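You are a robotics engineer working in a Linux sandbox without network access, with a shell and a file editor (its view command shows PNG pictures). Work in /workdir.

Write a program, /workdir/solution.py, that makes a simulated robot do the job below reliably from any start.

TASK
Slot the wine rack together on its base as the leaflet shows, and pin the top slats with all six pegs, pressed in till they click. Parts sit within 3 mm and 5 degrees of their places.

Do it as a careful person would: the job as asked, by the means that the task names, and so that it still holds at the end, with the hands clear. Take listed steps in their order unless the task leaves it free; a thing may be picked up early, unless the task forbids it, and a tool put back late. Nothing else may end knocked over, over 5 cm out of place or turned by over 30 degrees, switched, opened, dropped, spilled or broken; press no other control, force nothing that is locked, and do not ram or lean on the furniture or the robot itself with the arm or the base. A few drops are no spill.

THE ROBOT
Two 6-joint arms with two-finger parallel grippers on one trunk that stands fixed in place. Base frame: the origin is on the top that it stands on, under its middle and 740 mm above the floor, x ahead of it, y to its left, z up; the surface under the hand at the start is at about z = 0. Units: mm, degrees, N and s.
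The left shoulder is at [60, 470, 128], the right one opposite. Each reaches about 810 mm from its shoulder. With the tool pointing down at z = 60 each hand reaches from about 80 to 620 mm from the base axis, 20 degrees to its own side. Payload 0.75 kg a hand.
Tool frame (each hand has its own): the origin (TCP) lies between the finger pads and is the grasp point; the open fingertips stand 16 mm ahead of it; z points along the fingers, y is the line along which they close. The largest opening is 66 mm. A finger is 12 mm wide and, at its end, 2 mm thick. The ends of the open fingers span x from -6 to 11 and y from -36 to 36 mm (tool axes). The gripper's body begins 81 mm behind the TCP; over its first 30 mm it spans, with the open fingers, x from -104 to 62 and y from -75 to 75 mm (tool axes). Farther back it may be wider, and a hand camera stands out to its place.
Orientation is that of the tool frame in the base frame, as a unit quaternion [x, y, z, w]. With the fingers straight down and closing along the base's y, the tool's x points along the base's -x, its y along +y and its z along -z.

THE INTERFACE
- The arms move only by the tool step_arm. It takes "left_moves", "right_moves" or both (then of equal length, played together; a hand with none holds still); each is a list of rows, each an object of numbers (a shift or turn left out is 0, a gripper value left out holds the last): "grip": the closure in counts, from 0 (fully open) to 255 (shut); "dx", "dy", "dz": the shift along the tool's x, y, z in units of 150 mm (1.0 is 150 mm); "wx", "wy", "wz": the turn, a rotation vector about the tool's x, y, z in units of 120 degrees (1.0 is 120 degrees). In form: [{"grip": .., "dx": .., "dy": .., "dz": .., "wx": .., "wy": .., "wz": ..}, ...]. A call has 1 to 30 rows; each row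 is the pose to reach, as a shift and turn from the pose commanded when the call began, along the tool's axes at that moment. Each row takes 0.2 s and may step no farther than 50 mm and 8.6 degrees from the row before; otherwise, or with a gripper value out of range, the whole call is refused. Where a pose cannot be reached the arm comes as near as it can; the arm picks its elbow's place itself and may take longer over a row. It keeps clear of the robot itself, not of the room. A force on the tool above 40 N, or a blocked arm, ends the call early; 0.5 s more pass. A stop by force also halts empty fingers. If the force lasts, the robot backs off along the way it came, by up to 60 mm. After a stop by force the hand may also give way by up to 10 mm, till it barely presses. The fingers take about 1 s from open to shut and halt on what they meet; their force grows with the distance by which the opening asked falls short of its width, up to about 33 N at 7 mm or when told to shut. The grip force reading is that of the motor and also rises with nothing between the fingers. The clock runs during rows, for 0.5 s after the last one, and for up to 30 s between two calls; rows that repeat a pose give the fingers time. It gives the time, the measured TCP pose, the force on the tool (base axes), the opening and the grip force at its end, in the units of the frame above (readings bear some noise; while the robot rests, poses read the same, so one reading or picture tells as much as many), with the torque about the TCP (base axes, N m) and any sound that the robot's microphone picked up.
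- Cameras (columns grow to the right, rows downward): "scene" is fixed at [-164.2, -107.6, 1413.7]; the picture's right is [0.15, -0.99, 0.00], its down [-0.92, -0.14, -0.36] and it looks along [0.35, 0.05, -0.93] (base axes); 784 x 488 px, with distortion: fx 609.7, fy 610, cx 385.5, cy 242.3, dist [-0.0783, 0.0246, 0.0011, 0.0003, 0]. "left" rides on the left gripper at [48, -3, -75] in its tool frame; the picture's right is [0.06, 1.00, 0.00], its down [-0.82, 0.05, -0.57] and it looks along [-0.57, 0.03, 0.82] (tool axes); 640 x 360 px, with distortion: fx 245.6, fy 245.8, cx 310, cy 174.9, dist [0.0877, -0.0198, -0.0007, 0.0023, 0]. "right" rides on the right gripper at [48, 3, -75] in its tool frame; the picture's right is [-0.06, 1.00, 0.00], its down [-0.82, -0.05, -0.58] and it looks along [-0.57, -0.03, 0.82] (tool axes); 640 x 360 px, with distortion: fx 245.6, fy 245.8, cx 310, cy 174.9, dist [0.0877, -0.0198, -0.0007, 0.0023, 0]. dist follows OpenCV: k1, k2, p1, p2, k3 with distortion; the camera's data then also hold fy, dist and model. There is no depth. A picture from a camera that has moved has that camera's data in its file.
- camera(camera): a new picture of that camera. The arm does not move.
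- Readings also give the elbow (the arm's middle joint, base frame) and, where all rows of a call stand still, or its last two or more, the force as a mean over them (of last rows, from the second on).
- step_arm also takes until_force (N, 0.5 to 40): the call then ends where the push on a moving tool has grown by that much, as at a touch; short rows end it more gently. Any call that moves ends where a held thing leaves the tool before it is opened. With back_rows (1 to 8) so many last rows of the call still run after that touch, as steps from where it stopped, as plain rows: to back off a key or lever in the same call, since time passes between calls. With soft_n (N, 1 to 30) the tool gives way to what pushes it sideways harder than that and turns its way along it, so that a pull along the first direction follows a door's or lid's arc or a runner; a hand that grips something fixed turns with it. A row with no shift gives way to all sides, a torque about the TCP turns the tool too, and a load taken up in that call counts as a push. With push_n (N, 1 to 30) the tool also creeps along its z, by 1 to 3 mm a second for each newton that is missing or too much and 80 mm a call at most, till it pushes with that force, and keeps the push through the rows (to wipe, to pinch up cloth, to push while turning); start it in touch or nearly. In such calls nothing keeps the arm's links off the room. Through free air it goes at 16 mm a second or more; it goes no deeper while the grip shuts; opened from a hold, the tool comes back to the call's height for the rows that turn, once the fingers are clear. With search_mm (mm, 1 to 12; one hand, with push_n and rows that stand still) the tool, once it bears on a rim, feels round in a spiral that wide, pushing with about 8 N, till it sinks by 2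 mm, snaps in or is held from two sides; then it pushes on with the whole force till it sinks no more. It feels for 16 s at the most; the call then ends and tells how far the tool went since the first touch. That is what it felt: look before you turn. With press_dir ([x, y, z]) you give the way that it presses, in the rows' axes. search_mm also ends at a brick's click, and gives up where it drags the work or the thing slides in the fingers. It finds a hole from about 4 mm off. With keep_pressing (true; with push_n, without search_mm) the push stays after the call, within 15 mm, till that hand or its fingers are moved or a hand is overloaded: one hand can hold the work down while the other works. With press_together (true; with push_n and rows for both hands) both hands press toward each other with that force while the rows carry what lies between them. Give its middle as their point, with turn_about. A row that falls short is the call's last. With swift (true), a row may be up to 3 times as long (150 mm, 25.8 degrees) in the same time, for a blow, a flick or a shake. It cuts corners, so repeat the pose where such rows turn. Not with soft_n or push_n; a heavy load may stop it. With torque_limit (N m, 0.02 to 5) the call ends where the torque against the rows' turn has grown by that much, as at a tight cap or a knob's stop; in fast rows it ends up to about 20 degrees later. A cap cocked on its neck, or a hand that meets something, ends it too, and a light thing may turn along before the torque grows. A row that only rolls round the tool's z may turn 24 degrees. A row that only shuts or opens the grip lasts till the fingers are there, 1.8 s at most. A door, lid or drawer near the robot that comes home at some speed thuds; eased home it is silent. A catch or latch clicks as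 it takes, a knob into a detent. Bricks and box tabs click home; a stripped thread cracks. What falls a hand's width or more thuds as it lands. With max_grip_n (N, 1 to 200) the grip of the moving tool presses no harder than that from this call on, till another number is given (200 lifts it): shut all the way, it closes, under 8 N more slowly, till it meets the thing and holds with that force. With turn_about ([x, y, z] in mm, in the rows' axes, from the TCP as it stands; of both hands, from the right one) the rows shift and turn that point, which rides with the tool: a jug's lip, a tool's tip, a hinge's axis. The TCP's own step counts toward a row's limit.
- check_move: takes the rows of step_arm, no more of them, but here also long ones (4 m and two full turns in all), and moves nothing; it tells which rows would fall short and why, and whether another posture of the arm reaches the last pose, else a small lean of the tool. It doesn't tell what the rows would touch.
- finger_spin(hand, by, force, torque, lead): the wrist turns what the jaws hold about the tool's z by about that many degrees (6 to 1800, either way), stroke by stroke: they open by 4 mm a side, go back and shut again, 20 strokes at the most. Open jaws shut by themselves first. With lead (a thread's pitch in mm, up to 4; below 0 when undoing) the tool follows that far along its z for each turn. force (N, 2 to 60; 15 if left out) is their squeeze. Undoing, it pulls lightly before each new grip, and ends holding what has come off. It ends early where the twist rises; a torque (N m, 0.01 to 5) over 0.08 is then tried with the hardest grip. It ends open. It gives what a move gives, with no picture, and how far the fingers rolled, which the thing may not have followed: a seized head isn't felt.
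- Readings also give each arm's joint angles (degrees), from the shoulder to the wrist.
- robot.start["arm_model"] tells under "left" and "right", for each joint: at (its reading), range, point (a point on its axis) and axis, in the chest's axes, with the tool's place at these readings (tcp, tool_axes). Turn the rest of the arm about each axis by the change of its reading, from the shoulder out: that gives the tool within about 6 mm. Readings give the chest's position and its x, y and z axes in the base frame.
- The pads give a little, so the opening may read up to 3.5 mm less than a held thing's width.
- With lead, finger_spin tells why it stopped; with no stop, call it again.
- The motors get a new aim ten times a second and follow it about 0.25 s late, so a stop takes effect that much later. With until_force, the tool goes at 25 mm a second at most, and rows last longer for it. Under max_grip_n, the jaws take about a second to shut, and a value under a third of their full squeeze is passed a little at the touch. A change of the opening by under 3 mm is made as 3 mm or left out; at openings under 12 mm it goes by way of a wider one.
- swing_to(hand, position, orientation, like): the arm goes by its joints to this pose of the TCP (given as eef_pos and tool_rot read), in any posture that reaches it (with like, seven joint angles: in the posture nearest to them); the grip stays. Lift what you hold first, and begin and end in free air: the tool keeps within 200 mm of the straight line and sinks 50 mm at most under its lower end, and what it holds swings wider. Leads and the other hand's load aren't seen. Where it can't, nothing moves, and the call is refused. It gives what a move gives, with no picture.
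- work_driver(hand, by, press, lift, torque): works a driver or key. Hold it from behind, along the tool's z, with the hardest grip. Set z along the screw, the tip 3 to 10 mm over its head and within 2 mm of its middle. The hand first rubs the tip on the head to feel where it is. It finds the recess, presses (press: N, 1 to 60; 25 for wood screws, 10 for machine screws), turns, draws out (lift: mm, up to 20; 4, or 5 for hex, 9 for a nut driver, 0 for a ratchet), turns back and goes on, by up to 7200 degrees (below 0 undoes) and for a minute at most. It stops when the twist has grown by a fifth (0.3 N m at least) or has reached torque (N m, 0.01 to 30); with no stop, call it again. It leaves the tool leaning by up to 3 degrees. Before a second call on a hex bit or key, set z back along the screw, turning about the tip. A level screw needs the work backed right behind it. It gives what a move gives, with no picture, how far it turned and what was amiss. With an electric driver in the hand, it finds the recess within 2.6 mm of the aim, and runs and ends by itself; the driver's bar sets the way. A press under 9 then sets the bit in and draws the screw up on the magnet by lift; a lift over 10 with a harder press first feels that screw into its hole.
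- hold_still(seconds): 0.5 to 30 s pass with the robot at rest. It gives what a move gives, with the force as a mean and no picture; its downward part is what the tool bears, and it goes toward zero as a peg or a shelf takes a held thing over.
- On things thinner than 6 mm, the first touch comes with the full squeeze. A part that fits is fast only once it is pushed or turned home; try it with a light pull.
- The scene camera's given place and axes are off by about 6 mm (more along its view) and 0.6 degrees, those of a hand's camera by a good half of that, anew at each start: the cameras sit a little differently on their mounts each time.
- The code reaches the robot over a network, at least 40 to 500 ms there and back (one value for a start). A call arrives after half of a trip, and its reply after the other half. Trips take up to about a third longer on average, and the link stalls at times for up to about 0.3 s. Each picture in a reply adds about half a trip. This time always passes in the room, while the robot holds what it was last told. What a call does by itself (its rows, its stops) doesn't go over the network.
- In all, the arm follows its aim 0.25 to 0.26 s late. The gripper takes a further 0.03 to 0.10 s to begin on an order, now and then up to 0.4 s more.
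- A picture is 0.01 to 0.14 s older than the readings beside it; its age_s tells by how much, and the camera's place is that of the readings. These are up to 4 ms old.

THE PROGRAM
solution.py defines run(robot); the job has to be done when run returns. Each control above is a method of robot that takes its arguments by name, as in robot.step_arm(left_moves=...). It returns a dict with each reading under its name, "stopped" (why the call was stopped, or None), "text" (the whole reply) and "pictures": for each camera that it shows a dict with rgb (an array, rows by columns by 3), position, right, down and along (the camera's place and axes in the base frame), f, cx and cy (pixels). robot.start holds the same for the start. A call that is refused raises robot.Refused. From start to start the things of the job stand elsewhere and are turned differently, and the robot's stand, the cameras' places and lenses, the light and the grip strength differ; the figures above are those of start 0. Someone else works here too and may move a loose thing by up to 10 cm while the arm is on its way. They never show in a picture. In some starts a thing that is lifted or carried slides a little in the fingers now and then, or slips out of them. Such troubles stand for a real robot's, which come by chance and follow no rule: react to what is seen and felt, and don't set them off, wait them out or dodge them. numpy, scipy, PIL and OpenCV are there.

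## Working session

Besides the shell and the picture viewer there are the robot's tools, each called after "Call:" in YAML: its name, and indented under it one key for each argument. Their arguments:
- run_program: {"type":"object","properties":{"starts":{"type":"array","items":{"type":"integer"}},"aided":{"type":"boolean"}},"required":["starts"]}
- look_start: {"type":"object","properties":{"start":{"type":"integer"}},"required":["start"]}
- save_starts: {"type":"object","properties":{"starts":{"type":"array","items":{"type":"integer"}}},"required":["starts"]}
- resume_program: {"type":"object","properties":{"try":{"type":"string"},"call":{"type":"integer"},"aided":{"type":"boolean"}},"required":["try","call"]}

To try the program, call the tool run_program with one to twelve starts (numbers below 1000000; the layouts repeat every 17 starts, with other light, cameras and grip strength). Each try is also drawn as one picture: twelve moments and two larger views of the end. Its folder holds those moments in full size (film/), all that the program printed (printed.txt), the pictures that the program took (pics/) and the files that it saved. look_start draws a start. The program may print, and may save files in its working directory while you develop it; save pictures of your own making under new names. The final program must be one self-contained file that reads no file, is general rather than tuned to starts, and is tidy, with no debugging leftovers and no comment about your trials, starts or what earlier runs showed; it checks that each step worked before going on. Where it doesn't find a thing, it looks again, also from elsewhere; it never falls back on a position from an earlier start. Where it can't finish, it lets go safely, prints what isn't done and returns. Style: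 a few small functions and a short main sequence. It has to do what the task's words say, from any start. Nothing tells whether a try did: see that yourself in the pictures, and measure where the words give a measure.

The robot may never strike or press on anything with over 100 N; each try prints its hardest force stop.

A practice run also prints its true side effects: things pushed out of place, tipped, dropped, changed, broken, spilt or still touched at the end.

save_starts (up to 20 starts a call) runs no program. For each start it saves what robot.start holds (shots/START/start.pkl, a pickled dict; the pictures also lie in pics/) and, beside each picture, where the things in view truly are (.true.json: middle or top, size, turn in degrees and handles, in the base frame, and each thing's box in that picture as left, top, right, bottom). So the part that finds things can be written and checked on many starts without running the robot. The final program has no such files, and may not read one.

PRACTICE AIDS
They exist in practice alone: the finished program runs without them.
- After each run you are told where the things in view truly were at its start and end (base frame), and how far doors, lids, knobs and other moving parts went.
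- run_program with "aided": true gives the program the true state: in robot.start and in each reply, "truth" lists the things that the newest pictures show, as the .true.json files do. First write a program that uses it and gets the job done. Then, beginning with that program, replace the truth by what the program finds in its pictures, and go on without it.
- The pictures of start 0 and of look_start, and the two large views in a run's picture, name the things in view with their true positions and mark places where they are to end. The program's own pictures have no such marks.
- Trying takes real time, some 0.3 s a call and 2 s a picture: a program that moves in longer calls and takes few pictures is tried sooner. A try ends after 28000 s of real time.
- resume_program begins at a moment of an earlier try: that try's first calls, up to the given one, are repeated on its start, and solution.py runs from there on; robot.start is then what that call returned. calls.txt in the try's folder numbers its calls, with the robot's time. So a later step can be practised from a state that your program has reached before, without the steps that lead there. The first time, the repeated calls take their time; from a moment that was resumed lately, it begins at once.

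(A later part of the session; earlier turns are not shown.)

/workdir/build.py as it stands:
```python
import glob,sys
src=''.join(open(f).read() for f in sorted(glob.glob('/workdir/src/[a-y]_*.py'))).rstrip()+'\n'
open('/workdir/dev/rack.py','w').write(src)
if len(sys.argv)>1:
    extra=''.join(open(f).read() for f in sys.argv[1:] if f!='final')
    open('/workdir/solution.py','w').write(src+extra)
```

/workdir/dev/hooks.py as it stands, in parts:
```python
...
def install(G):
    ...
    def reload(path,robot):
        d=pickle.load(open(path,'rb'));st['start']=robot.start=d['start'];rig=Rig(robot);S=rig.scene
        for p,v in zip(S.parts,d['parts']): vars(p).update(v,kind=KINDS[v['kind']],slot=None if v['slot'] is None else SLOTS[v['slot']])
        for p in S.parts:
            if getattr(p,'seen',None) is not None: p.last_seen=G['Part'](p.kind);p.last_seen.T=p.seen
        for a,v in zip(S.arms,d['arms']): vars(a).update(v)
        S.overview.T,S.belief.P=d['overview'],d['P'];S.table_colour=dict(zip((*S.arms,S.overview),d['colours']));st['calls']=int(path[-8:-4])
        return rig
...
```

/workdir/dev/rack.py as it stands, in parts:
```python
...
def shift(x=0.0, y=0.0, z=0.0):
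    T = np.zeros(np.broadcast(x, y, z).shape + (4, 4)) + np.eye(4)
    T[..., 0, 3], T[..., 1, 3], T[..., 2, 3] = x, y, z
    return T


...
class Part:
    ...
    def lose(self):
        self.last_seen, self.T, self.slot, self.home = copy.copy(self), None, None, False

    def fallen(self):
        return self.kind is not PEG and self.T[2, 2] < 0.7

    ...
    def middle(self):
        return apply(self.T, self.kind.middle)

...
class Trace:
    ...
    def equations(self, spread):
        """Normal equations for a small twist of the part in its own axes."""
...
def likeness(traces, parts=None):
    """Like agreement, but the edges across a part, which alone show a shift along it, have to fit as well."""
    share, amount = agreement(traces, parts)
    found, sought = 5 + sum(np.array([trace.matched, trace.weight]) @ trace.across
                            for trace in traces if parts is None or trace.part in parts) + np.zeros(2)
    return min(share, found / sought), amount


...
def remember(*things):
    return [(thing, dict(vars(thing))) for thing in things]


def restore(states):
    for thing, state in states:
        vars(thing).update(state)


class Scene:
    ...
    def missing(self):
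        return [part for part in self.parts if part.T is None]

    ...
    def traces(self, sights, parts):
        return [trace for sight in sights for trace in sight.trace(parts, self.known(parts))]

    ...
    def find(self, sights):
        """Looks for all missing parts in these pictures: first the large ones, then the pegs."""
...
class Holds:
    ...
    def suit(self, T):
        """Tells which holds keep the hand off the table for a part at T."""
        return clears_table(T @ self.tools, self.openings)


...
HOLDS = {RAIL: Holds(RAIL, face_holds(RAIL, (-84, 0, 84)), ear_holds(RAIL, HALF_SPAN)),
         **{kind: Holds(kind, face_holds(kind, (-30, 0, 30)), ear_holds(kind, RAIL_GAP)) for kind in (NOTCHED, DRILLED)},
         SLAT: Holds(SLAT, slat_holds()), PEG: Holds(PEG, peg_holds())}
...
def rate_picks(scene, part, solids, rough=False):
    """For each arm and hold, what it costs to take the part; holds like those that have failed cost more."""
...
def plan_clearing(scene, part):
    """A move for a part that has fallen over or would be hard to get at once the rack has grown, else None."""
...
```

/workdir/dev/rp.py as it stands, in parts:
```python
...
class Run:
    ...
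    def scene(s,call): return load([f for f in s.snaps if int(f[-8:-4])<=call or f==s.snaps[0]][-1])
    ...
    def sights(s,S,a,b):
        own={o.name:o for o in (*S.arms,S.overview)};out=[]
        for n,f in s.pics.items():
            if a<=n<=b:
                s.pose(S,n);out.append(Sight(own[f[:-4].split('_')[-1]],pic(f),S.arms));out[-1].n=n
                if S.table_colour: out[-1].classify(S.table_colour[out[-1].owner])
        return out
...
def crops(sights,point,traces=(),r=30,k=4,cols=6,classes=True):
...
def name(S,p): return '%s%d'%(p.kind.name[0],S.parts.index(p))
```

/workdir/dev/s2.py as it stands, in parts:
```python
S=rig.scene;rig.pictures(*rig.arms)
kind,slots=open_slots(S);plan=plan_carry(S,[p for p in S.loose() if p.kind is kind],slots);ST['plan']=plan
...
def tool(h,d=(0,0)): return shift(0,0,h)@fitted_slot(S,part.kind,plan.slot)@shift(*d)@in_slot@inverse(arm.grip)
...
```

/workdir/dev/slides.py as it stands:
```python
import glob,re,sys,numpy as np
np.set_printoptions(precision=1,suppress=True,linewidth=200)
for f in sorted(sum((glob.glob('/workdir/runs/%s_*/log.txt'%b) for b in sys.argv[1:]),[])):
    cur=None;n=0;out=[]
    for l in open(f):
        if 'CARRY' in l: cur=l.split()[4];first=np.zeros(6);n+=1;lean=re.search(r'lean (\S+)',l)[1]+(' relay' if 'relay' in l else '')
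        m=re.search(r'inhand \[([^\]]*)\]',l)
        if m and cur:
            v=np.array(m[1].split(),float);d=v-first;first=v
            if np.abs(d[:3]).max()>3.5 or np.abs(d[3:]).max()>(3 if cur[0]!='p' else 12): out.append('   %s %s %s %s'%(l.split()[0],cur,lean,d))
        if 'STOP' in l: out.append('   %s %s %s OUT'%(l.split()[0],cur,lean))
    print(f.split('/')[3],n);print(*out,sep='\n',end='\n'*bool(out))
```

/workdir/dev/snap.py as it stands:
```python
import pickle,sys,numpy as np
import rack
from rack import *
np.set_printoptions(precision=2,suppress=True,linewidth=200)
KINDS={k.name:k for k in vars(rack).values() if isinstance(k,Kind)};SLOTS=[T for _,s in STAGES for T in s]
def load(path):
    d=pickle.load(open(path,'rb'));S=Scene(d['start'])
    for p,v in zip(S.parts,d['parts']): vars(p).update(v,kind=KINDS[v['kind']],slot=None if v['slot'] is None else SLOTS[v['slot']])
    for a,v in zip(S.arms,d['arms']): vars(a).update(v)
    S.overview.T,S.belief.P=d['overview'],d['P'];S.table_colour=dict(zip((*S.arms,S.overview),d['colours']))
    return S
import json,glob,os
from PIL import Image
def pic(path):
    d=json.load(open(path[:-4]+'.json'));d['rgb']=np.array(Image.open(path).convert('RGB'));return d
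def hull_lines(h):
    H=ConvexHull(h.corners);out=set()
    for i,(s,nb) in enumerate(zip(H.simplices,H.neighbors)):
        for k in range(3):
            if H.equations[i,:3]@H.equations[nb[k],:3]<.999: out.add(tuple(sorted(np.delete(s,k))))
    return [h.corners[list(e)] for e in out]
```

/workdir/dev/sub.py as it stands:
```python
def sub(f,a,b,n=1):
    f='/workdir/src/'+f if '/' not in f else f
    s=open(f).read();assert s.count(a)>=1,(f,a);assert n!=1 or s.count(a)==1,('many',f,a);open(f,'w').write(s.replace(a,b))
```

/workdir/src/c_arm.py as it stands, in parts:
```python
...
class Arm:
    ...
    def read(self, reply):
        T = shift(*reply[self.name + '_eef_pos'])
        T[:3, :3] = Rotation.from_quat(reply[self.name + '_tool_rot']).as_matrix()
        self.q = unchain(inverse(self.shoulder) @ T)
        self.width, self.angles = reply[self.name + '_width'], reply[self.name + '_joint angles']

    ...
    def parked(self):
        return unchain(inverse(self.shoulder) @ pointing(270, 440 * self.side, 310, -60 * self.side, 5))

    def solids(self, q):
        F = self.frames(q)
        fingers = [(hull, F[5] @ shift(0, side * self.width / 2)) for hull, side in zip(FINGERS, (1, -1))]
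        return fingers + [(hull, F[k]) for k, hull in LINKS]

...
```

View /workdir/runs/018_start45/pics/000_scene.png

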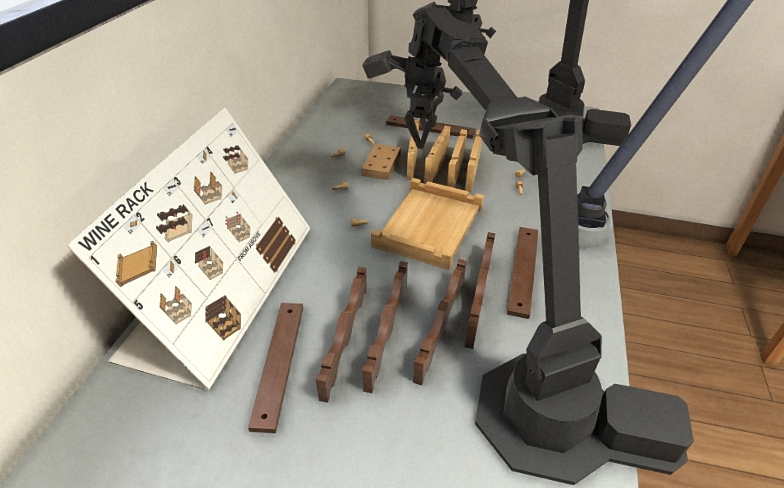

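```bash
cd /workdir && ./e <<'E'
from sub import sub
sub('d_vision.py',"return min(share, found / sought), amount","return min(share, 1.25 * found / sought), amount")
E
cd dev; cat > pl.py <<'E'
from rp import *
import rack
run,k,a,b=sys.argv[1],int(sys.argv[2]),int(sys.argv[3]),int(sys.argv[4])
r=Run(run);S=r.scene(b);p=S.parts[k];print([name(S,q) for q in S.missing()])
old=r.scene(a-1).parts[k]
for q in S.missing():
    if q is not p: S.parts.remove(q)
p.T=old.T if old.T is not None else shift(300,0,200);p.lose()
all_=r.sights(S,a,b);print([(s.n,s.owner.name[0]) for s in all_])
ov=[s for s in all_ if s.owner is S.overview];hs=[s for s in all_ if s.owner is not S.overview]
for n in range(2,len(hs)+1,2):
    t=time.process_time();ss=[ov[0]]+hs[:n];st=remember(S.belief,S.overview,*S.arms,*S.parts,*all_)
    S.find(ss)
    if p.T is None: print(n,'none %.0fs'%(time.process_time()-t))
    else:
        tr=S.traces(ss,[p]);[x.equations(1) for x in tr]
        print(n,p.middle(),p.T[2,:3].round(2).tolist(),np.round(likeness(tr),2).tolist(),'%.0fs'%(time.process_time()-t));last=(ss,p.middle(),tr)
        crops(ss,p.middle(),tr,r=60,k=2,cols=5,classes=False)
    restore(st)
E
python3 pl.py 022_start47 4 308 337; cp /tmp/p.png /tmp/p1.png; python3 pl.py 022_start52 7 126 160; cp /tmp/p.png /tmp/p2.png; python3 pl.py 022_start57 11 347 376
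```

```text
[]
[(308, 's'), (309, 'l'), (310, 'r'), (314, 's'), (315, 'l'), (316, 'r'), (321, 's'), (322, 'l'), (323, 'r'), (328, 's'), (329, 'l'), (330, 'r'), (335, 's'), (336, 'l'), (337, 'r')]
2 none 3s
4 [222.3 -60.2  15.9] [0.04, 0.99, 0.13] [0.78, 426.35] 4s
6 [222.4 -60.2  15.9] [0.04, 0.99, 0.13] [0.79, 768.09] 4s
8 [222.4 -60.2  15.9] [0.04, 0.99, 0.13] [0.79, 875.22] 5s
10 [222.5 -60.2  16. ] [0.04, 0.99, 0.13] [0.8, 962.02] 5s
[]
[(126, 's'), (127, 'l'), (128, 'r'), (133, 's'), (134, 'l'), (135, 'r'), (141, 's'), (142, 'l'), (143, 'r'), (150, 's'), (151, 'l'), (152, 'r'), (159, 's'), (160, 'l')]
2 [452.  383.6   7.3] [-0.0, 1.0, -0.01] [0.68, 315.77] 3s
4 [452.  384.1   7.1] [-0.0, 1.0, -0.01] [0.79, 657.86] 3s
6 [452.1 384.1   7. ] [0.0, 1.0, -0.01] [0.83, 1011.11] 4s
8 [452.2 384.1   7. ] [0.0, 1.0, -0.01] [0.84, 1296.59] 4s
['p19']
[(347, 's'), (348, 'l'), (349, 'r'), (353, 's'), (354, 'l'), (355, 'r'), (360, 's'), (361, 'l'), (362, 'r'), (367, 's'), (368, 'l'), (369, 'r'), (374, 's'), (375, 'l'), (376, 'r')]
2 none 3s
4 [421.9 -98.8   7.5] [-0.03, -0.01, 1.0] [0.59, 261.81] 3s
6 [423.2 -97.2   6. ] [-0.0, -0.0, 1.0] [0.82, 450.89] 3s
8 [423.2 -97.2   6.1] [-0.0, -0.0, 1.0] [0.82, 450.91] 4s
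10 [423.3 -97.    5.9] [-0.0, -0.0, 1.0] [0.85, 593.86] 4s
```

```bash
cd /workdir && for s in 47 52 57; do ls runs/022_start$s/snap | tr '\n' ' '; grep -n 'MISSING' runs/022_start$s/log.txt; done; cat dev/lg.sh; cat dev/s2.py; cat > dev/pf.py <<'E'
from rp import *
run,k,a,b=sys.argv[1],int(sys.argv[2]),int(sys.argv[3]),int(sys.argv[4])
r=Run(run);S=r.scene(b);p=S.parts[k]
for q in S.missing():
    if q is not p: S.parts.remove(q)
p.T=shift(300,0,200);p.lose()
all_=r.sights(S,a,b);ov=[s for s in all_ if s.owner is S.overview];hs=[s for s in all_ if s.owner is not S.overview]
S.find([ov[0]]+hs[:6]);print(p.kind.name,p.middle(),p.fallen())
for a in S.arms: a.q=a.parked();a.load=None
t=time.process_time()
pk=rate_picks(S,p,S.solids([p]),True);print({a.name:(int((c<np.inf).sum()),c.min()) for a,c in pk.items()},HOLDS[p.kind].suit(p.T).sum())
c=plan_clearing(S,p)
if c: print(c.arm.name,c.cost,'lean',[round(np.degrees(np.arccos(-(T@c.tool)[2,2]))) for T in (p.T,c.goal)],c.goal[:3],c.tool[:3,3],c.thickness)
print(time.process_time()-t)
E
cd dev; python3 pf.py 022_start47 4 308 337; python3 pf.py 022_start52 7 126 160; python3 pf.py 022_start57 11 347 376
```

```text
0040.pkl 0055.pkl 0070.pkl 0088.pkl 0119.pkl 0145.pkl 0169.pkl 0195.pkl 0222.pkl 0248.pkl 0279.pkl 0368.pkl 0431.pkl 0496.pkl 279:[368 831s] MISSING ['d4']
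336:[431 1048s] MISSING ['d4']
396:[496 1263s] MISSING ['d4']
0040.pkl 0054.pkl 0068.pkl 0082.pkl 0097.pkl 0112.pkl 0193.pkl 0217.pkl 0241.pkl 0266.pkl 0291.pkl 0380.pkl 0447.pkl 147:[193 434s] MISSING ['r7']
304:[380 845s] MISSING ['r7']
363:[447 1051s] MISSING ['r7']
0090.pkl 0106.pkl 0132.pkl 0159.pkl 0187.pkl 0214.pkl 0243.pkl 0270.pkl 0299.pkl 0328.pkl 0401.pkl 0429.pkl 0503.pkl 43:[90 193s] MISSING ['p19']
314:[401 790s] MISSING ['p19']
403:[503 997s] MISSING ['p19']
#!/bin/sh
# lg.sh run from to : log lines by call number
awk -v a=$2 -v b=$3 '{n=substr($1,2)+0} n>=a && n<=b' /workdir/runs/$1/log.txt | grep -v "  grip\|  watch [lr] \[[^]]*\] $" | sed 's/  */ /g; s/\[ /[/g' | cut -c1-${4:-230}
S=rig.scene;rig.pictures(*rig.arms)
kind,slots=open_slots(S);plan=plan_carry(S,[p for p in S.loose() if p.kind is kind],slots);ST['plan']=plan
fetch(rig,plan);arm,part=plan.arm,plan.part;other=S.other(arm);in_slot=inverse(S.base.T@plan.slot)@plan.goal
def tool(h,d=(0,0)): return shift(0,0,h)@fitted_slot(S,part.kind,plan.slot)@shift(*d)@in_slot@inverse(arm.grip)
rig.travel(arm,arm.solve(tool(30)));rig.watch(other,part.middle()-[0,0,20],240,part,arm.solids(arm.solve(tool(0)))+arm.solids(arm.solve(backed_off(tool(0)))))
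def z(): look_at_load(rig,arm,other);return misfit(S,part,plan.slot)[2]
z();b0=S.base.T
for d in [(1.5,0),(-1.5,0),(0,1.5),(0,-1.5),(2,2),(-2,2),(2,-2),(-2,-2),(3,0),(0,3)]:
    rig.settle(arm,tool(12,d));rig.straight(arm,tool(-1.5,d),.06,free=False);a=z();b=None
    if a>2:
        rig.wiggle(arm,tool(max(a-6,-1.5),d));rig.straight(arm,tool(-1.5,d),.06,free=False);b=z()
    print(d,'%.1f'%a,b and '%.1f'%b,untwist(inverse(b0)@S.base.T)[[0,1,5]])
    rig.straight(arm,shift(0,0,20)@arm.pose());z()
drilled board [222.4 -60.2  15.9] True
{'left': (3, np.float64(4.3301845238653165)), 'right': (1, np.float64(4.43145520035758))} 23
right 11.454016053425544 lean [23, 90] [[  -0.    -0.9    0.4  355.6]
 [   0.    -0.4   -0.9 -125.8]
 [   1.     0.     0.    85. ]] [75.5 10.2 -6.2] 19.0
0.5392233129999999
rail [452.1 384.1   7. ] True
{'left': (3, np.float64(4.912351029452122)), 'right': (0, np.float64(inf))} 58
left 14.901353546811743 lean [15, 75] [[   0.4   -0.9    0.   557.7]
 [   0.9    0.4    0.  -154.6]
 [   0.     0.     1.     0. ]] [119.   10.2  62.2] 12.0
0.5019825690000008
slat [423.2 -97.2   6. ] False
{'left': (0, np.float64(inf)), 'right': (0, np.float64(inf))} 160
0.16289815799999996
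```

```bash
cd /workdir && python3 - <<'E'
s=open('dev/hooks.py').read()
s=s.replace("        for p in S.parts:\n            if getattr(p,'seen'","        for k in cfg.get('lost',[]): S.parts[k].seen=G['shift'](300,0,200)\n        for p in S.parts:\n            if getattr(p,'seen'")
open('dev/hooks.py','w').write(s)
E
echo '{"resume":"/workdir/runs/022_start52/snap/0193.pkl","lost":[7],"carries":2}' > dev/cfg.json; python3 build.py
```

```text
(no output)
```

Call:
resume_program:
  try: "022_start52"
  call: 193

```text
start 52: the program ran to its end; ended at 521 s after 49 calls; force stops 0; side effects: none; picture: runs/023_start52/film.png
truly, at the start (base frame, mm): wine rack base middle [370.0, 142.0, 18.0], turned -88.0 degrees; scalloped rail middle [236.0, 435.0, 28.0], turned -90.0 degrees; scalloped rail middle [275.0, 420.0, 28.0], turned -90.0 degrees; notched side board middle [149.0, -32.0, 38.0], turned -84.0 degrees; notched side board middle [237.0, -75.0, 38.0], turned -79.0 degrees; scalloped rail middle [432.0, 405.0, 28.0], turned 101.0 degrees; scalloped rail middle [346.0, 416.0, 28.0], turned -76.0 degrees; drilled side board middle [331.0, -76.0, 38.0], turned -98.0 degrees; drilled side board middle [398.0, -96.0, 38.0], turned -104.0 degrees; top slat middle [177.0, 273.0, 6.0], turned -84.0 degrees; top slat middle [512.0, 491.0, 6.0], turned 87.0 degrees; top slat middle [336.0, -287.0, 6.0], turned 167.0 degrees; oak peg middle [245.0, 222.0, 6.0], turned -153.0 degrees; oak peg middle [628.0, 50.0, 6.0], turned -124.0 degrees; oak peg middle [507.0, 27.0, 6.0], turned 80.0 degrees; oak peg middle [610.0, 6.0, 6.0], turned -56.0 degrees
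truly, at the end (base frame, mm): wine rack base middle [370.0, 142.0, 18.0], turned -88.0 degrees; scalloped rail middle [236.0, 435.0, 28.0], turned -90.0 degrees; scalloped rail middle [275.0, 420.0, 28.0], turned -90.0 degrees; notched side board middle [149.0, -32.0, 38.0], turned -84.0 degrees; notched side board middle [237.0, -75.0, 38.0], turned -79.0 degrees; scalloped rail middle [561.0, -148.0, 28.0], turned 67.0 degrees; scalloped rail middle [312.0, 140.0, 48.0], turned -88.0 degrees; drilled side board middle [331.0, -76.0, 38.0], turned -98.0 degrees; drilled side board middle [398.0, -96.0, 38.0], turned -104.0 degrees; top slat middle [177.0, 273.0, 6.0], turned -84.0 degrees; top slat middle [513.0, 491.0, 6.0], turned 88.0 degrees; top slat middle [336.0, -287.0, 6.0], turned 167.0 degrees; oak peg middle [227.0, 108.0, 6.0], turned -52.0 degrees; oak peg middle [192.0, 37.0, 6.0], turned 109.0 degrees; oak peg middle [513.0, 295.0, 6.0], turned -144.0 degrees; oak peg middle [117.0, 165.0, 6.0], turned 136.0 degrees
calls 242 clock 520.4 cpu 10
home r6
```

```bash
cd /workdir && dev/lg.sh 023_start52 190 245; echo '{"resume":"/workdir/runs/022_start47/snap/0368.pkl","lost":[4],"carries":4}' > dev/cfg.json
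```

```text
[197 442s] travel l [270.4 433.7 310.5] err [1. -0.3 -0.2]
[198 447s] travel r [269. -448.9 311.1] err [0.1 -0.2 0.4]
[201 447s] find r7[452 384]
[201 447s] CARRY left r7 [451.9 383.9 7.5] -> [557.7 -154.6 28. ] relay cost 14.9 lean 16/75 at [119. 10.2 62.2] cpu 5
[203 457s] travel l [479.2 508.1 66.8] err [-0.2 0. 1.1]
[205 457s] look l:0.84 s:0.82 | 
[206 460s] straight l d [-10.6 -1.5 -48.6] err [0.3 -0.3 0.4] [0.1 -0. -0.2] F [0.8 0.3 2.4] CONTACT
[208 463s] straight l d [0. 0. 55.] err [-0.4 0.3 -2.4] [-0.2 0.2 0.1] F [0.3 -0.7 -4.4] 
[210 471s] travel l [596.6 -41.1 115.4] err [-0.3 0.7 -2.2]
[213 474s] look l:0.49 r:0.67 | r7 [0.1 1.5 -6.6] 0.51/323 ; inhand [3.2 0.4 2. 0.7 -0.9 2.2]
[214 477s] straight l d [-0.3 0.2 -41.8] err [0.1 -0. 1.1] [0.2 -0. 0.3] F [-3.9 4.8 1.6] 
[215 479s] straight l d [-0.1 0. -8.1] err [0.2 -0.3 1.1] [0.2 -0.2 -0.1] F [-2.4 4. 0.8] CONTACT
[217 482s] straight l d [-33.5 14.9 22.2] err [0.6 -0.6 2. ] [0.2 0.1 -0.3] F [6.6 -5.1 -2.6] 
[218 482s] look l:0.73 | r7 [1. -1.6 -0. ] 0.73/84
[218 482s] CARRY left r6 [346.1 409.6 28. ] -> [311.2 134.3 47.8] slot cost 2.4 lean 0/0 at [-3.2 -0. 26. ] cpu 8
[219 488s] travel r [269.1 -447.9 307.1] err [0.1 0.8 -3.6]
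[222 496s] travel l [346.7 406.9 74.3] err [-0.2 0.5 -1.7]
[224 496s] look l:0.89 s:0.81 | 
[225 498s] straight l d [-0. -0.9 -47.7] err [0.4 0.3 1.7] [0.3 0.1 -0.3] F [0.6 -0.7 1.5] CONTACT
[227 502s] straight l d [0. 0. 55.] err [-0.3 -0.4 -0. ] [0. 0. 0.] F [0.4 0.3 -4.3] 
[228 505s] travel l [310.7 132.2 101.3] err [-0.6 0.7 -0.1]
[231 509s] look l:0.80 r:0.86 | r6 [0.8 0.8 0.2] 0.88/245 ; inhand [0.2 0.9 0.5 -0.7 -0.1 0.1]
[232 512s] straight l d [-0.6 -0.5 -39.1] err [0.6 0.5 0.4] [-0.1 -0. -0.3] F [0.1 -1.7 0.6] 
[234 512s] look l:0.80 r:0.84 | r6 [-0.1 -0. -0.3] 0.83/238 ; p19 [0. 0.1 -0. ] 0.46/35 ; inhand [0.2 0.8 0.7 -0.6 0.2 0.1] ; feet [0.5 -0.9 15.7 0.5 -0.1 16.6]
[235 514s] straight l d [-0.4 -0.5 -4.1] err [0.2 0.4 -0.1] [-0. 0.5 -0. ] F [0.5 -1.6 1.7] 
[236 516s] straight l d [-0.2 -0.4 -13.4] err [0.1 -0. 1.6] [0.1 -0.2 0. ] F [-0.2 1. 11.7] CONTACT
[238 516s] look l:0.83 r:0.87 | r6 [0.3 -0.1 0.2] 0.85/200 ; inhand [0.1 1. 0.4 -0.6 0.4 0.2] ; feet [-0.1 -0.2 0.1 -0.1 -0.6 0.6]
[240 520s] straight l d [0.6 0.3 50. ] err [-0.4 -0.5 -0.2] [0.1 -0.1 0.3] F [0.5 -0.5 -3.9] 
[242 520s] look l:0.82 r:0.85 | feet [-0.4 -0.1 0.3 -0.4 -0.4 0. ]
```

Call:
resume_program:
  try: "022_start47"
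  call: 368

```text
start 47: the program ran to its end; ended at 1080 s after 107 calls; force stops 0; side effects: none; picture: runs/024_start47/film.png
truly, at the start (base frame, mm): wine rack base middle [362.0, 63.0, 18.0], turned -93.0 degrees; scalloped rail middle [264.0, 401.0, 28.0], turned -86.0 degrees; scalloped rail middle [145.0, 283.0, 28.0], turned -107.0 degrees; notched side board middle [246.0, -162.0, 38.0], turned -94.0 degrees; notched side board middle [171.0, -93.0, 38.0], turned -89.0 degrees; scalloped rail middle [330.0, 325.0, 28.0], turned -100.0 degrees; scalloped rail middle [400.0, 480.0, 28.0], turned 89.0 degrees; drilled side board middle [351.0, -155.0, 38.0], turned -84.0 degrees; drilled side board middle [400.0, -160.0, 38.0], turned -90.0 degrees; top slat middle [226.0, 81.0, 6.0], turned -92.0 degrees; top slat middle [486.0, 328.0, 6.0], turned 106.0 degrees; top slat middle [424.0, -360.0, 6.0], turned -11.0 degrees; oak peg middle [523.0, 155.0, 6.0], turned -55.0 degrees; oak peg middle [621.0, -95.0, 6.0], turned -99.0 degrees; oak peg middle [533.0, 65.0, 6.0], turned 155.0 degrees; oak peg middle [564.0, -176.0, 6.0], turned -29.0 degrees
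truly, at the end (base frame, mm): wine rack base middle [363.0, 63.0, 18.0], turned -93.0 degrees; scalloped rail middle [305.0, 66.0, 148.0], turned 87.0 degrees; scalloped rail middle [421.0, 60.0, 148.0], turned 87.0 degrees; notched side board middle [358.0, -42.0, 98.0], turned -3.0 degrees; notched side board middle [368.0, 167.0, 98.0], turned -3.0 degrees; scalloped rail middle [421.0, 59.0, 48.0], turned -93.0 degrees; scalloped rail middle [305.0, 65.0, 48.0], turned -93.0 degrees; drilled side board middle [358.0, -42.0, 198.0], turned 177.0 degrees; drilled side board middle [368.0, 168.0, 198.0], turned 177.0 degrees; top slat middle [167.0, 134.0, 6.0], turned -115.0 degrees; top slat middle [307.0, 66.0, 239.0], turned 87.0 degrees; top slat middle [424.0, -360.0, 6.0], turned -11.0 degrees; oak peg middle [402.0, 266.0, 6.0], turned -72.0 degrees; oak peg middle [621.0, -95.0, 6.0], turned -99.0 degrees; oak peg middle [564.0, -176.0, 6.0], turned -29.0 degrees; oak peg middle [164.0, -210.0, 6.0], turned -53.0 degrees
calls 475 clock 1078.7 cpu 17
home n2 n3 d4 d5 r6 r7 r8 r9 s12
```

```bash
cd /workdir && dev/lg.sh 024_start47 368 450 | grep -v travel
```

```text
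[376 846s] find d4?
[381 860s] find d4[223 -60]
[381 860s] CARRY right d4 [222.7 -60.3 16.1] -> [527.3 -293.9 85. ] relay cost 11.5 lean 23/90 at [75.5 10.2 -6.2] cpu 9
[387 878s] look r:0.83 s:0.77 | 
[388 882s] straight r d [15.4 -3.9 -45.8] err [0.9 0.6 0.3] [-0.1 -0.1 -0.1] F [-0.1 3.2 1.8] CONTACT
[390 886s] straight r d [0. 0. 55.] err [-1. 0.2 -4.5] [-0.4 -0.2 -0.3] F [-0.7 -1.6 -4.5] 
[395 899s] look r:0.93 l:0.79 | d4 [1.2 0.3 -0.3] 0.85/117 ; d5 [-0.4 0.2 0. ] 0.46/28 ; inhand [-0.1 0.2 -1.2 -0.3 -2.1 0.1]
[396 903s] straight r d [0.1 2.2 -47.9] err [-0.8 -0.4 -1. ] [0.1 -0.1 0.1] F [-3.4 -5.1 -0.5] 
[397 905s] straight r d [0.8 0.4 -6. ] err [-0.3 0.1 0.3] [-0.3 -0.2 -0.1] F [-2.2 -3.6 -0.5] CONTACT
[399 909s] straight r d [-34.5 15.6 -0.4] err [0.8 1.8 0.5] [0. -0.1 -0.4] F [4.1 4. -3.2] 
[400 909s] look r:0.83 | 
[400 909s] CARRY right d4 [527.4 -293.7 85. ] -> [178.8 -32.7 38. ] relay cost 7.7 lean 90/0 at [3.2 0. 46. ] cpu 12
[406 928s] look r:0.73 s:0.78 | d4 [-1.1 0. -0. ] 0.56/187
[407 932s] straight r d [4.9 36.8 -13.8] err [-1. 0.7 0.2] [-0.4 0.1 0.4] F [-2. 0.3 2.4] CONTACT
[408 934s] straight r d [1. -0.7 -0.7] err [0.4 -0.3 0.8] [0. -0. -0.1] F [-1.4 0.4 1.3] CONTACT
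[410 938s] straight r d [0. 0. 55.] err [-0.6 0.9 -4.5] [-0.1 0.3 0.4] F [3.3 -0.4 -3.7] 
[416 955s] look r:0.62 l:0.82 | d4 [0. 0.3 0.5] 0.69/316 ; inhand [0.4 0.2 -0.1 0.8 0.2 0.1]
[417 959s] straight r d [0.2 -1.6 -49.8] err [0.9 0.6 0.1] [0. -0. 0.1] F [1.1 1.4 1.2] 
[418 961s] straight r d [-0.9 -0.6 -7.1] err [0.2 0.6 1.1] [-0. -0.1 0.2] F [0.6 1.6 8.3] CONTACT
[420 964s] straight r d [0.5 -0.5 50. ] err [-0.3 -1.2 -1. ] [0.1 0.2 0.1] F [-0.6 -1.6 -2.6] 
[421 964s] look r:0.80 | 
[421 964s] CARRY left d4 [178.3 -32.6 38. ] -> [370. 164.9 198. ] slot cost 2.4 lean 10/10 at [-3.2 -0. 46.6] cpu 13
[428 984s] look l:0.82 s:0.77 | 
[429 988s] straight l d [-1.8 -7.8 -47.9] err [-0.6 -0.7 -0.2] [0.2 -0.2 -0.1] F [0.3 -1.5 2. ] CONTACT
[431 992s] straight l d [0. 0. 55.] err [-0.3 0.7 -4.9] [0.2 0.4 0.1] F [0.5 0.8 -4.1] 
[438 1009s] look l:0.75 r:0.74 | d4 [-1. -0.3 0.1] 0.60/274 ; p15 [0.1 -0. 0. ] 0.34/28 ; inhand [1.4 -0.4 -1.3 -1. -0.1 0.1]
[439 1013s] straight l d [0. -0.8 -36.4] err [0.5 -0.1 0.3] [0. 0.3 -0.3] F [4.3 -6. 0.3] 
[441 1013s] look l:0.77 r:0.74 | d4 [-0. 0. -0.6] 0.63/255 ; inhand [1.6 -0.4 -0.7 -1. -0.1 0.1] ; feet [-0.1 0.1 15.5 -0.1 0.4 16.1]
[442 1016s] straight l d [-0.3 0. -3.7] err [-0.2 -0.2 -0.6] [-0.2 -0.2 0. ] F [4.7 -5. 1.9] 
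[443 1018s] straight l d [0.2 0.2 -12.9] err [-0.2 1.1 2.2] [0.2 -0.2 -0.1] F [2.5 -1.7 1.4] CONTACT
[445 1018s] look l:0.73 r:0.73 | d4 [-0.2 0.3 -0.2] 0.56/239 ; inhand [1.9 -0.2 -0.6 -1.5 -0.6 0.4] ; feet [0.1 -1.4 1.2 0.1 -1.8 -0.2]
[447 1024s] straight l d [-6.4 1.3 49.4] err [-0.4 0.6 2.1] [0.2 -0. -0.2] F [-2.2 2.8 -4. ] 
[449 1024s] look l:0.79 r:0.73 | feet [0.2 -1.2 -0. 0.2 -1.2 -0.2]
[449 1024s] CARRY left s12 [489.7 325.6 6. ] -> [308.4 63.3 239. ] slot cost 3.1 lean 20/20 at [2.5 -0. 20.3] cpu 16
```

```bash
cd /workdir && grep -H "PRINT" runs/0{07,13,18,22}_start*/log.txt | grep -i "not in the hand\|slip\|left the" | cut -c1-160; grep -H "left the" runs/*/log.txt | cut -c1-200 | head -20
```

```text
runs/018_start40/log.txt:[848 1400s] PRINT Trying again: the peg is not in the hand
runs/018_start40/log.txt:[964 1618s] PRINT Trying again: the peg is not in the hand
runs/018_start45/log.txt:[161 313s] PRINT Trying again: the notched board is not in the hand
runs/022_start52/log.txt:[120 236s] PRINT Trying again, as the arm was stopped: stopped in row 6 (left hand): the held thing left the tool; the commanded pose i
runs/022_start56/log.txt:[77 141s] PRINT Trying again, as the arm was stopped: stopped in row 10 (right hand): the held thing left the tool; the commanded pose 
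runs/022_start56/log.txt:[368 605s] PRINT Trying again, as the arm was stopped: stopped in row 5 (right hand): the held thing left the tool; the commanded pose 
runs/022_start57/log.txt:[340 654s] PRINT Trying again, as the arm was stopped: stopped in row 15 (right hand): the held thing left the tool; the commanded pose
runs/022_start52/log.txt:[120 236s] STOP stopped in row 6 (left hand): the held thing left the tool; the commanded pose is now the measured one clock: 235.7
runs/022_start52/log.txt:[120 236s] TEXT ['stopped in row 6 (left hand): the held thing left the tool; the commanded pose is now the measured one']
runs/022_start52/log.txt:[120 236s] PRINT Trying again, as the arm was stopped: stopped in row 6 (left hand): the held thing left the tool; the commanded pose is now the measured one
runs/022_start56/log.txt:[77 141s] STOP stopped in row 10 (right hand): the held thing left the tool; the commanded pose is now the measured one clock: 141.2
runs/022_start56/log.txt:[77 141s] TEXT ['stopped in row 10 (right hand): the held thing left the tool; the commanded pose is now the measured one']
runs/022_start56/log.txt:[77 141s] PRINT Trying again, as the arm was stopped: stopped in row 10 (right hand): the held thing left the tool; the commanded pose is now the measured one
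runs/022_start56/log.txt:[368 605s] STOP stopped in row 5 (right hand): the held thing left the tool; the commanded pose is now the measured one clock: 604.6
runs/022_start56/log.txt:[368 605s] TEXT ['stopped in row 5 (right hand): the held thing left the tool; the commanded pose is now the measured one']
runs/022_start56/log.txt:[368 605s] PRINT Trying again, as the arm was stopped: stopped in row 5 (right hand): the held thing left the tool; the commanded pose is now the measured one
runs/022_start57/log.txt:[340 654s] STOP stopped in row 15 (right hand): the held thing left the tool; the commanded pose is now the measured one clock: 653.8
runs/022_start57/log.txt:[340 654s] TEXT ['heard: thud', 'stopped in row 15 (right hand): the held thing left the tool; the commanded pose is now the measured one']
runs/022_start57/log.txt:[340 654s] PRINT Trying again, as the arm was stopped: stopped in row 15 (right hand): the held thing left the tool; the commanded pose is now the measured onegrep: runs/007_start*/log.txt: No such file or directory
```

```bash
cd /workdir && dev/lg.sh 022_start56 68 78 150; echo; dev/lg.sh 022_start56 358 368 150; echo; dev/lg.sh 022_start57 328 341 150; echo; dev/lg.sh 018_start45 148 162 150; echo;  dev/lg.sh 018_start40 838 848 150; python3 dev/slides.py 022 | tail -30
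```

```text
[68 127s] straight r d [5. -21.3 43.1] err [0.4 0.7 -1.9] [-0.2 -0.2 0.1] F [0.4 0.8 -3.3] 
[69 127s] look r:0.66 | r9 [-0. 0. 0.] 0.48/28 ; s10 [-0.1 0.1 0. ] 0.38/42 ; p15 [0.4 -0.8 0. ] 0.62/64
[69 127s] CARRY right p18 [616.5 42.6 6.4] -> [399.3 -409.3 6.5] relay cost 12.7 lean 50/50 at [-14.8 -1.9 6.9] cpu 26
[70 131s] travel r [593.8 5.2 56.5] err [-0.6 0.2 1.1]
[72 131s] look r:0.69 s:0.82 | p19 [-0.3 0.3 0. ] 0.32/71
[73 134s] straight r d [13.7 25.7 -37.2] err [0.5 1.2 0.3] [-0. 0.1 0.3] F [1.7 0.5 0.6] CONTACT
[74 135s] straight r d [-0.5 -1.2 -0.8] err [1. -0.4 1. ] [0.1 -0.1 0.4] F [-0.8 0.1 -1.1] CONTACT
[76 138s] straight r d [0. 0. 30.] err [-0. 0.1 -1.4] [-0. 0.1 0.2] F [0.2 -0.1 -3.9] 
[77 141s] STOP stopped in row 10 (right hand): the held thing left the tool; the commanded pose is now the measured one clock: 141.2
[77 141s] TEXT ['stopped in row 10 (right hand): the held thing left the tool; the commanded pose is now the measured one']
[77 141s] PRINT Trying again, as the arm was stopped: stopped in row 10 (right hand): the held thing left the tool; the commanded pose is now the meas
[77 141s] RECOVER

[358 582s] look l:0.76 r:0.80 | feet [1.6 0.4 -0. 1.6 -0.2 -0.2]
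[358 582s] CARRY right s10 [530.2 -368.1 6. ] -> [170.6 -97.1 6. ] relay cost 8.9 lean 0/0 at [-3.2 -0. 18. ] cpu 43
[359 586s] travel l [273.4 441.2 313.4] err [-0.2 0.3 1.9]
[362 597s] travel r [534. -369.7 68.1] err [0.7 -0.7 0. ]
[364 597s] look r:0.82 s:0.80 | 
[365 599s] straight r d [-0.9 1.2 -49.6] err [-0.3 0.2 0.2] [0.1 -0.1 -0.2] F [0.2 0. 2.3] CONTACT
[367 602s] straight r d [0. 0. 30.] err [-0.5 -0.3 -3.6] [0.2 0.5 -0. ] F [0. -0.7 -3.6] 
[368 605s] STOP stopped in row 5 (right hand): the held thing left the tool; the commanded pose is now the measured one clock: 604.6
[368 605s] TEXT ['stopped in row 5 (right hand): the held thing left the tool; the commanded pose is now the measured one']
[368 605s] PRINT Trying again, as the arm was stopped: stopped in row 5 (right hand): the held thing left the tool; the commanded pose is now the meas
[368 605s] RECOVER

[328 625s] look r:0.81 l:0.84 | feet [0. -0.4 0.1 0. -0.8 0.2]
[328 625s] CARRY right s11 [365.3 -397.2 6. ] -> [351. -47.7 238.9] slot cost 3.4 lean 20/20 at [8.5 0. 18.1] cpu 43
[329 630s] travel l [268.8 443.7 310.3] err [0.4 -0.7 -0.6]
[332 637s] travel r [386.8 -397. 65.4] err [0. 0.7 -0.4]
[334 637s] look r:0.93 s:0.81 | p14 [0.3 0. 0. ] 0.45/34
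[335 640s] straight r d [-12.9 0.2 -46.9] err [1.6 -0.3 2.3] [-0.2 -0.3 0.2] F [1.4 -0.1 2.3] CONTACT
[336 642s] straight r d [-1.6 0.3 -2.8] err [0.8 -0.4 1.6] [-0.2 -0.2 0.1] F [2. -0.2 2. ] CONTACT
[338 645s] straight r d [0. 0. 30.] err [-1.3 0.2 -2.1] [0. 0.6 0.2] F [-0.2 0. -4.2] 
[340 654s] STOP stopped in row 15 (right hand): the held thing left the tool; the commanded pose is now the measured one clock: 653.8
[340 654s] TEXT ['heard: thud', 'stopped in row 15 (right hand): the held thing left the tool; the commanded pose is now the measured one']
[340 654s] PRINT Trying again, as the arm was stopped: stopped in row 15 (right hand): the held thing left the tool; the commanded pose is now the mea
[340 654s] RECOVER

[148 287s] look r:0.76 l:0.79 | n5 [0.1 -0.1 -0.7] 0.87/213 ; inhand [0.4 0.1 0.4 1. 0.2 -0.2] ; feet [-0.4 0.2 0.1 -0.4 -0.2 0.3]
[150 292s] straight r d [-0.1 -0.3 50. ] err [0.1 0.7 0.7] [-0.2 -0.1 0.1] F [-2.4 -3.7 -2.9] 
[152 292s] look r:0.80 l:0.81 | n5 [-0.3 -0.2 1.4] 0.91/287 ; feet [-0.3 0.5 -0.2 -0.3 0.2 -0. ]
[152 292s] CARRY left n2 [257.1 -168.5 38. ] -> [336.8 172. 97.9] slot cost 3.3 lean 30/30 at [-2.8 -0. 60.6] cpu 44
[153 297s] travel r [268.3 -436.6 312.1] err [-1.8 0. 1.2]
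[156 306s] travel l [256.4 -151.5 104.3] err [-0.6 0.7 -1.2]
[158 306s] look l:0.78 s:0.81 | 
[159 310s] straight l d [0.5 -20. -43.3] err [0.3 -0.1 0.8] [-0.1 -0. -0.1] F [-3.5 10.8 0.6] CONTACT
[161 313s] straight l d [0. 0. 30.] err [1.2 -1. 5.1] [-0.4 -0.4 0.2] F [-2.8 7.7 -2.5] 
[161 313s] PRINT Trying again: the notched board is not in the hand

[840 1382s] find p18[513 769]
[840 1382s] CARRY left p18 [512.8 768.6 6.5] -> [349. 327.1 6.5] relay cost 11.3 lean 40/40 at [-9. 11.8 21.1] cpu 113
[841 1389s] travel r [272.1 -440.1 309.4] err [1.8 -0.4 -0.6]
[843 1394s] travel l [514.1 733.6 56.4] err [-0.7 1.2 -0.4]
[845 1394s] look l:0.16 s:0.67 | s11 [0. 0. -0.] 0.44/68 ; p18 [0.4 1.3 0. ] 0.23/75
[846 1397s] straight l d [2.8 0.3 0.5] err [-1.3 -0.1 0.7] [-0.2 -0. 0.2] F [-6.5 -1.1 -0.2] 
[847 1399s] straight l d [-1.6 24.3 -41.3] err [0. 0.4 0.2] [-0.1 -0.1 0.3] F [-4.8 -2.3 1.7] CONTACT
[848 1400s] PRINT Trying again: the peg is not in the hand
022_start47 11
   [297 d4 0/0 relay [-20.6  -0.9 -26.    0.7  27.3  -0.8]
022_start48 25
022_start49 21
   [315 s12 30/30 [ 1.5 -0.5  4.9  0.4  0.2 -0.1]
022_start50 22
022_start52 11
   [120 r7 0/0 OUT
022_start53 20
   [638 p17 10/70 [ 0.2  0.6  4.5  2.1 -0.3 -1.5]
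022_start55 25
022_start56 25
   [77 p18 50/50 relay OUT
   [125 r9 10/10 [ 0.8  0.8  3.6 -0.4  0.1 -0. ]
   [368 s10 0/0 relay OUT
022_start57 12
   [121 r9 0/0 [-0.3  0.3  3.8 -0.2  0.1 -0. ]
   [340 s11 20/20 OUT
022_start58 22
   [345 s10 30/30 [ 5.6 -0.8  3.3 -0.4 -4.6 -0.3]
   [426 s12 30/30 [-0.3 -0.7  4.7 -0.2 -0.5 -0.4]
022_start59 20
   [207 r9 10/10 [ 2.1 -0.6 -0.5  0.5 -4.5 -0.2]
022_start60 14
   [52 s11 10/10 relay [-0.  -0.1  2.4 -0.6 -3.6  0. ]
   [142 n4 0/0 [ 2.1 -1.  22.4  1.   0.6  1.3]
```

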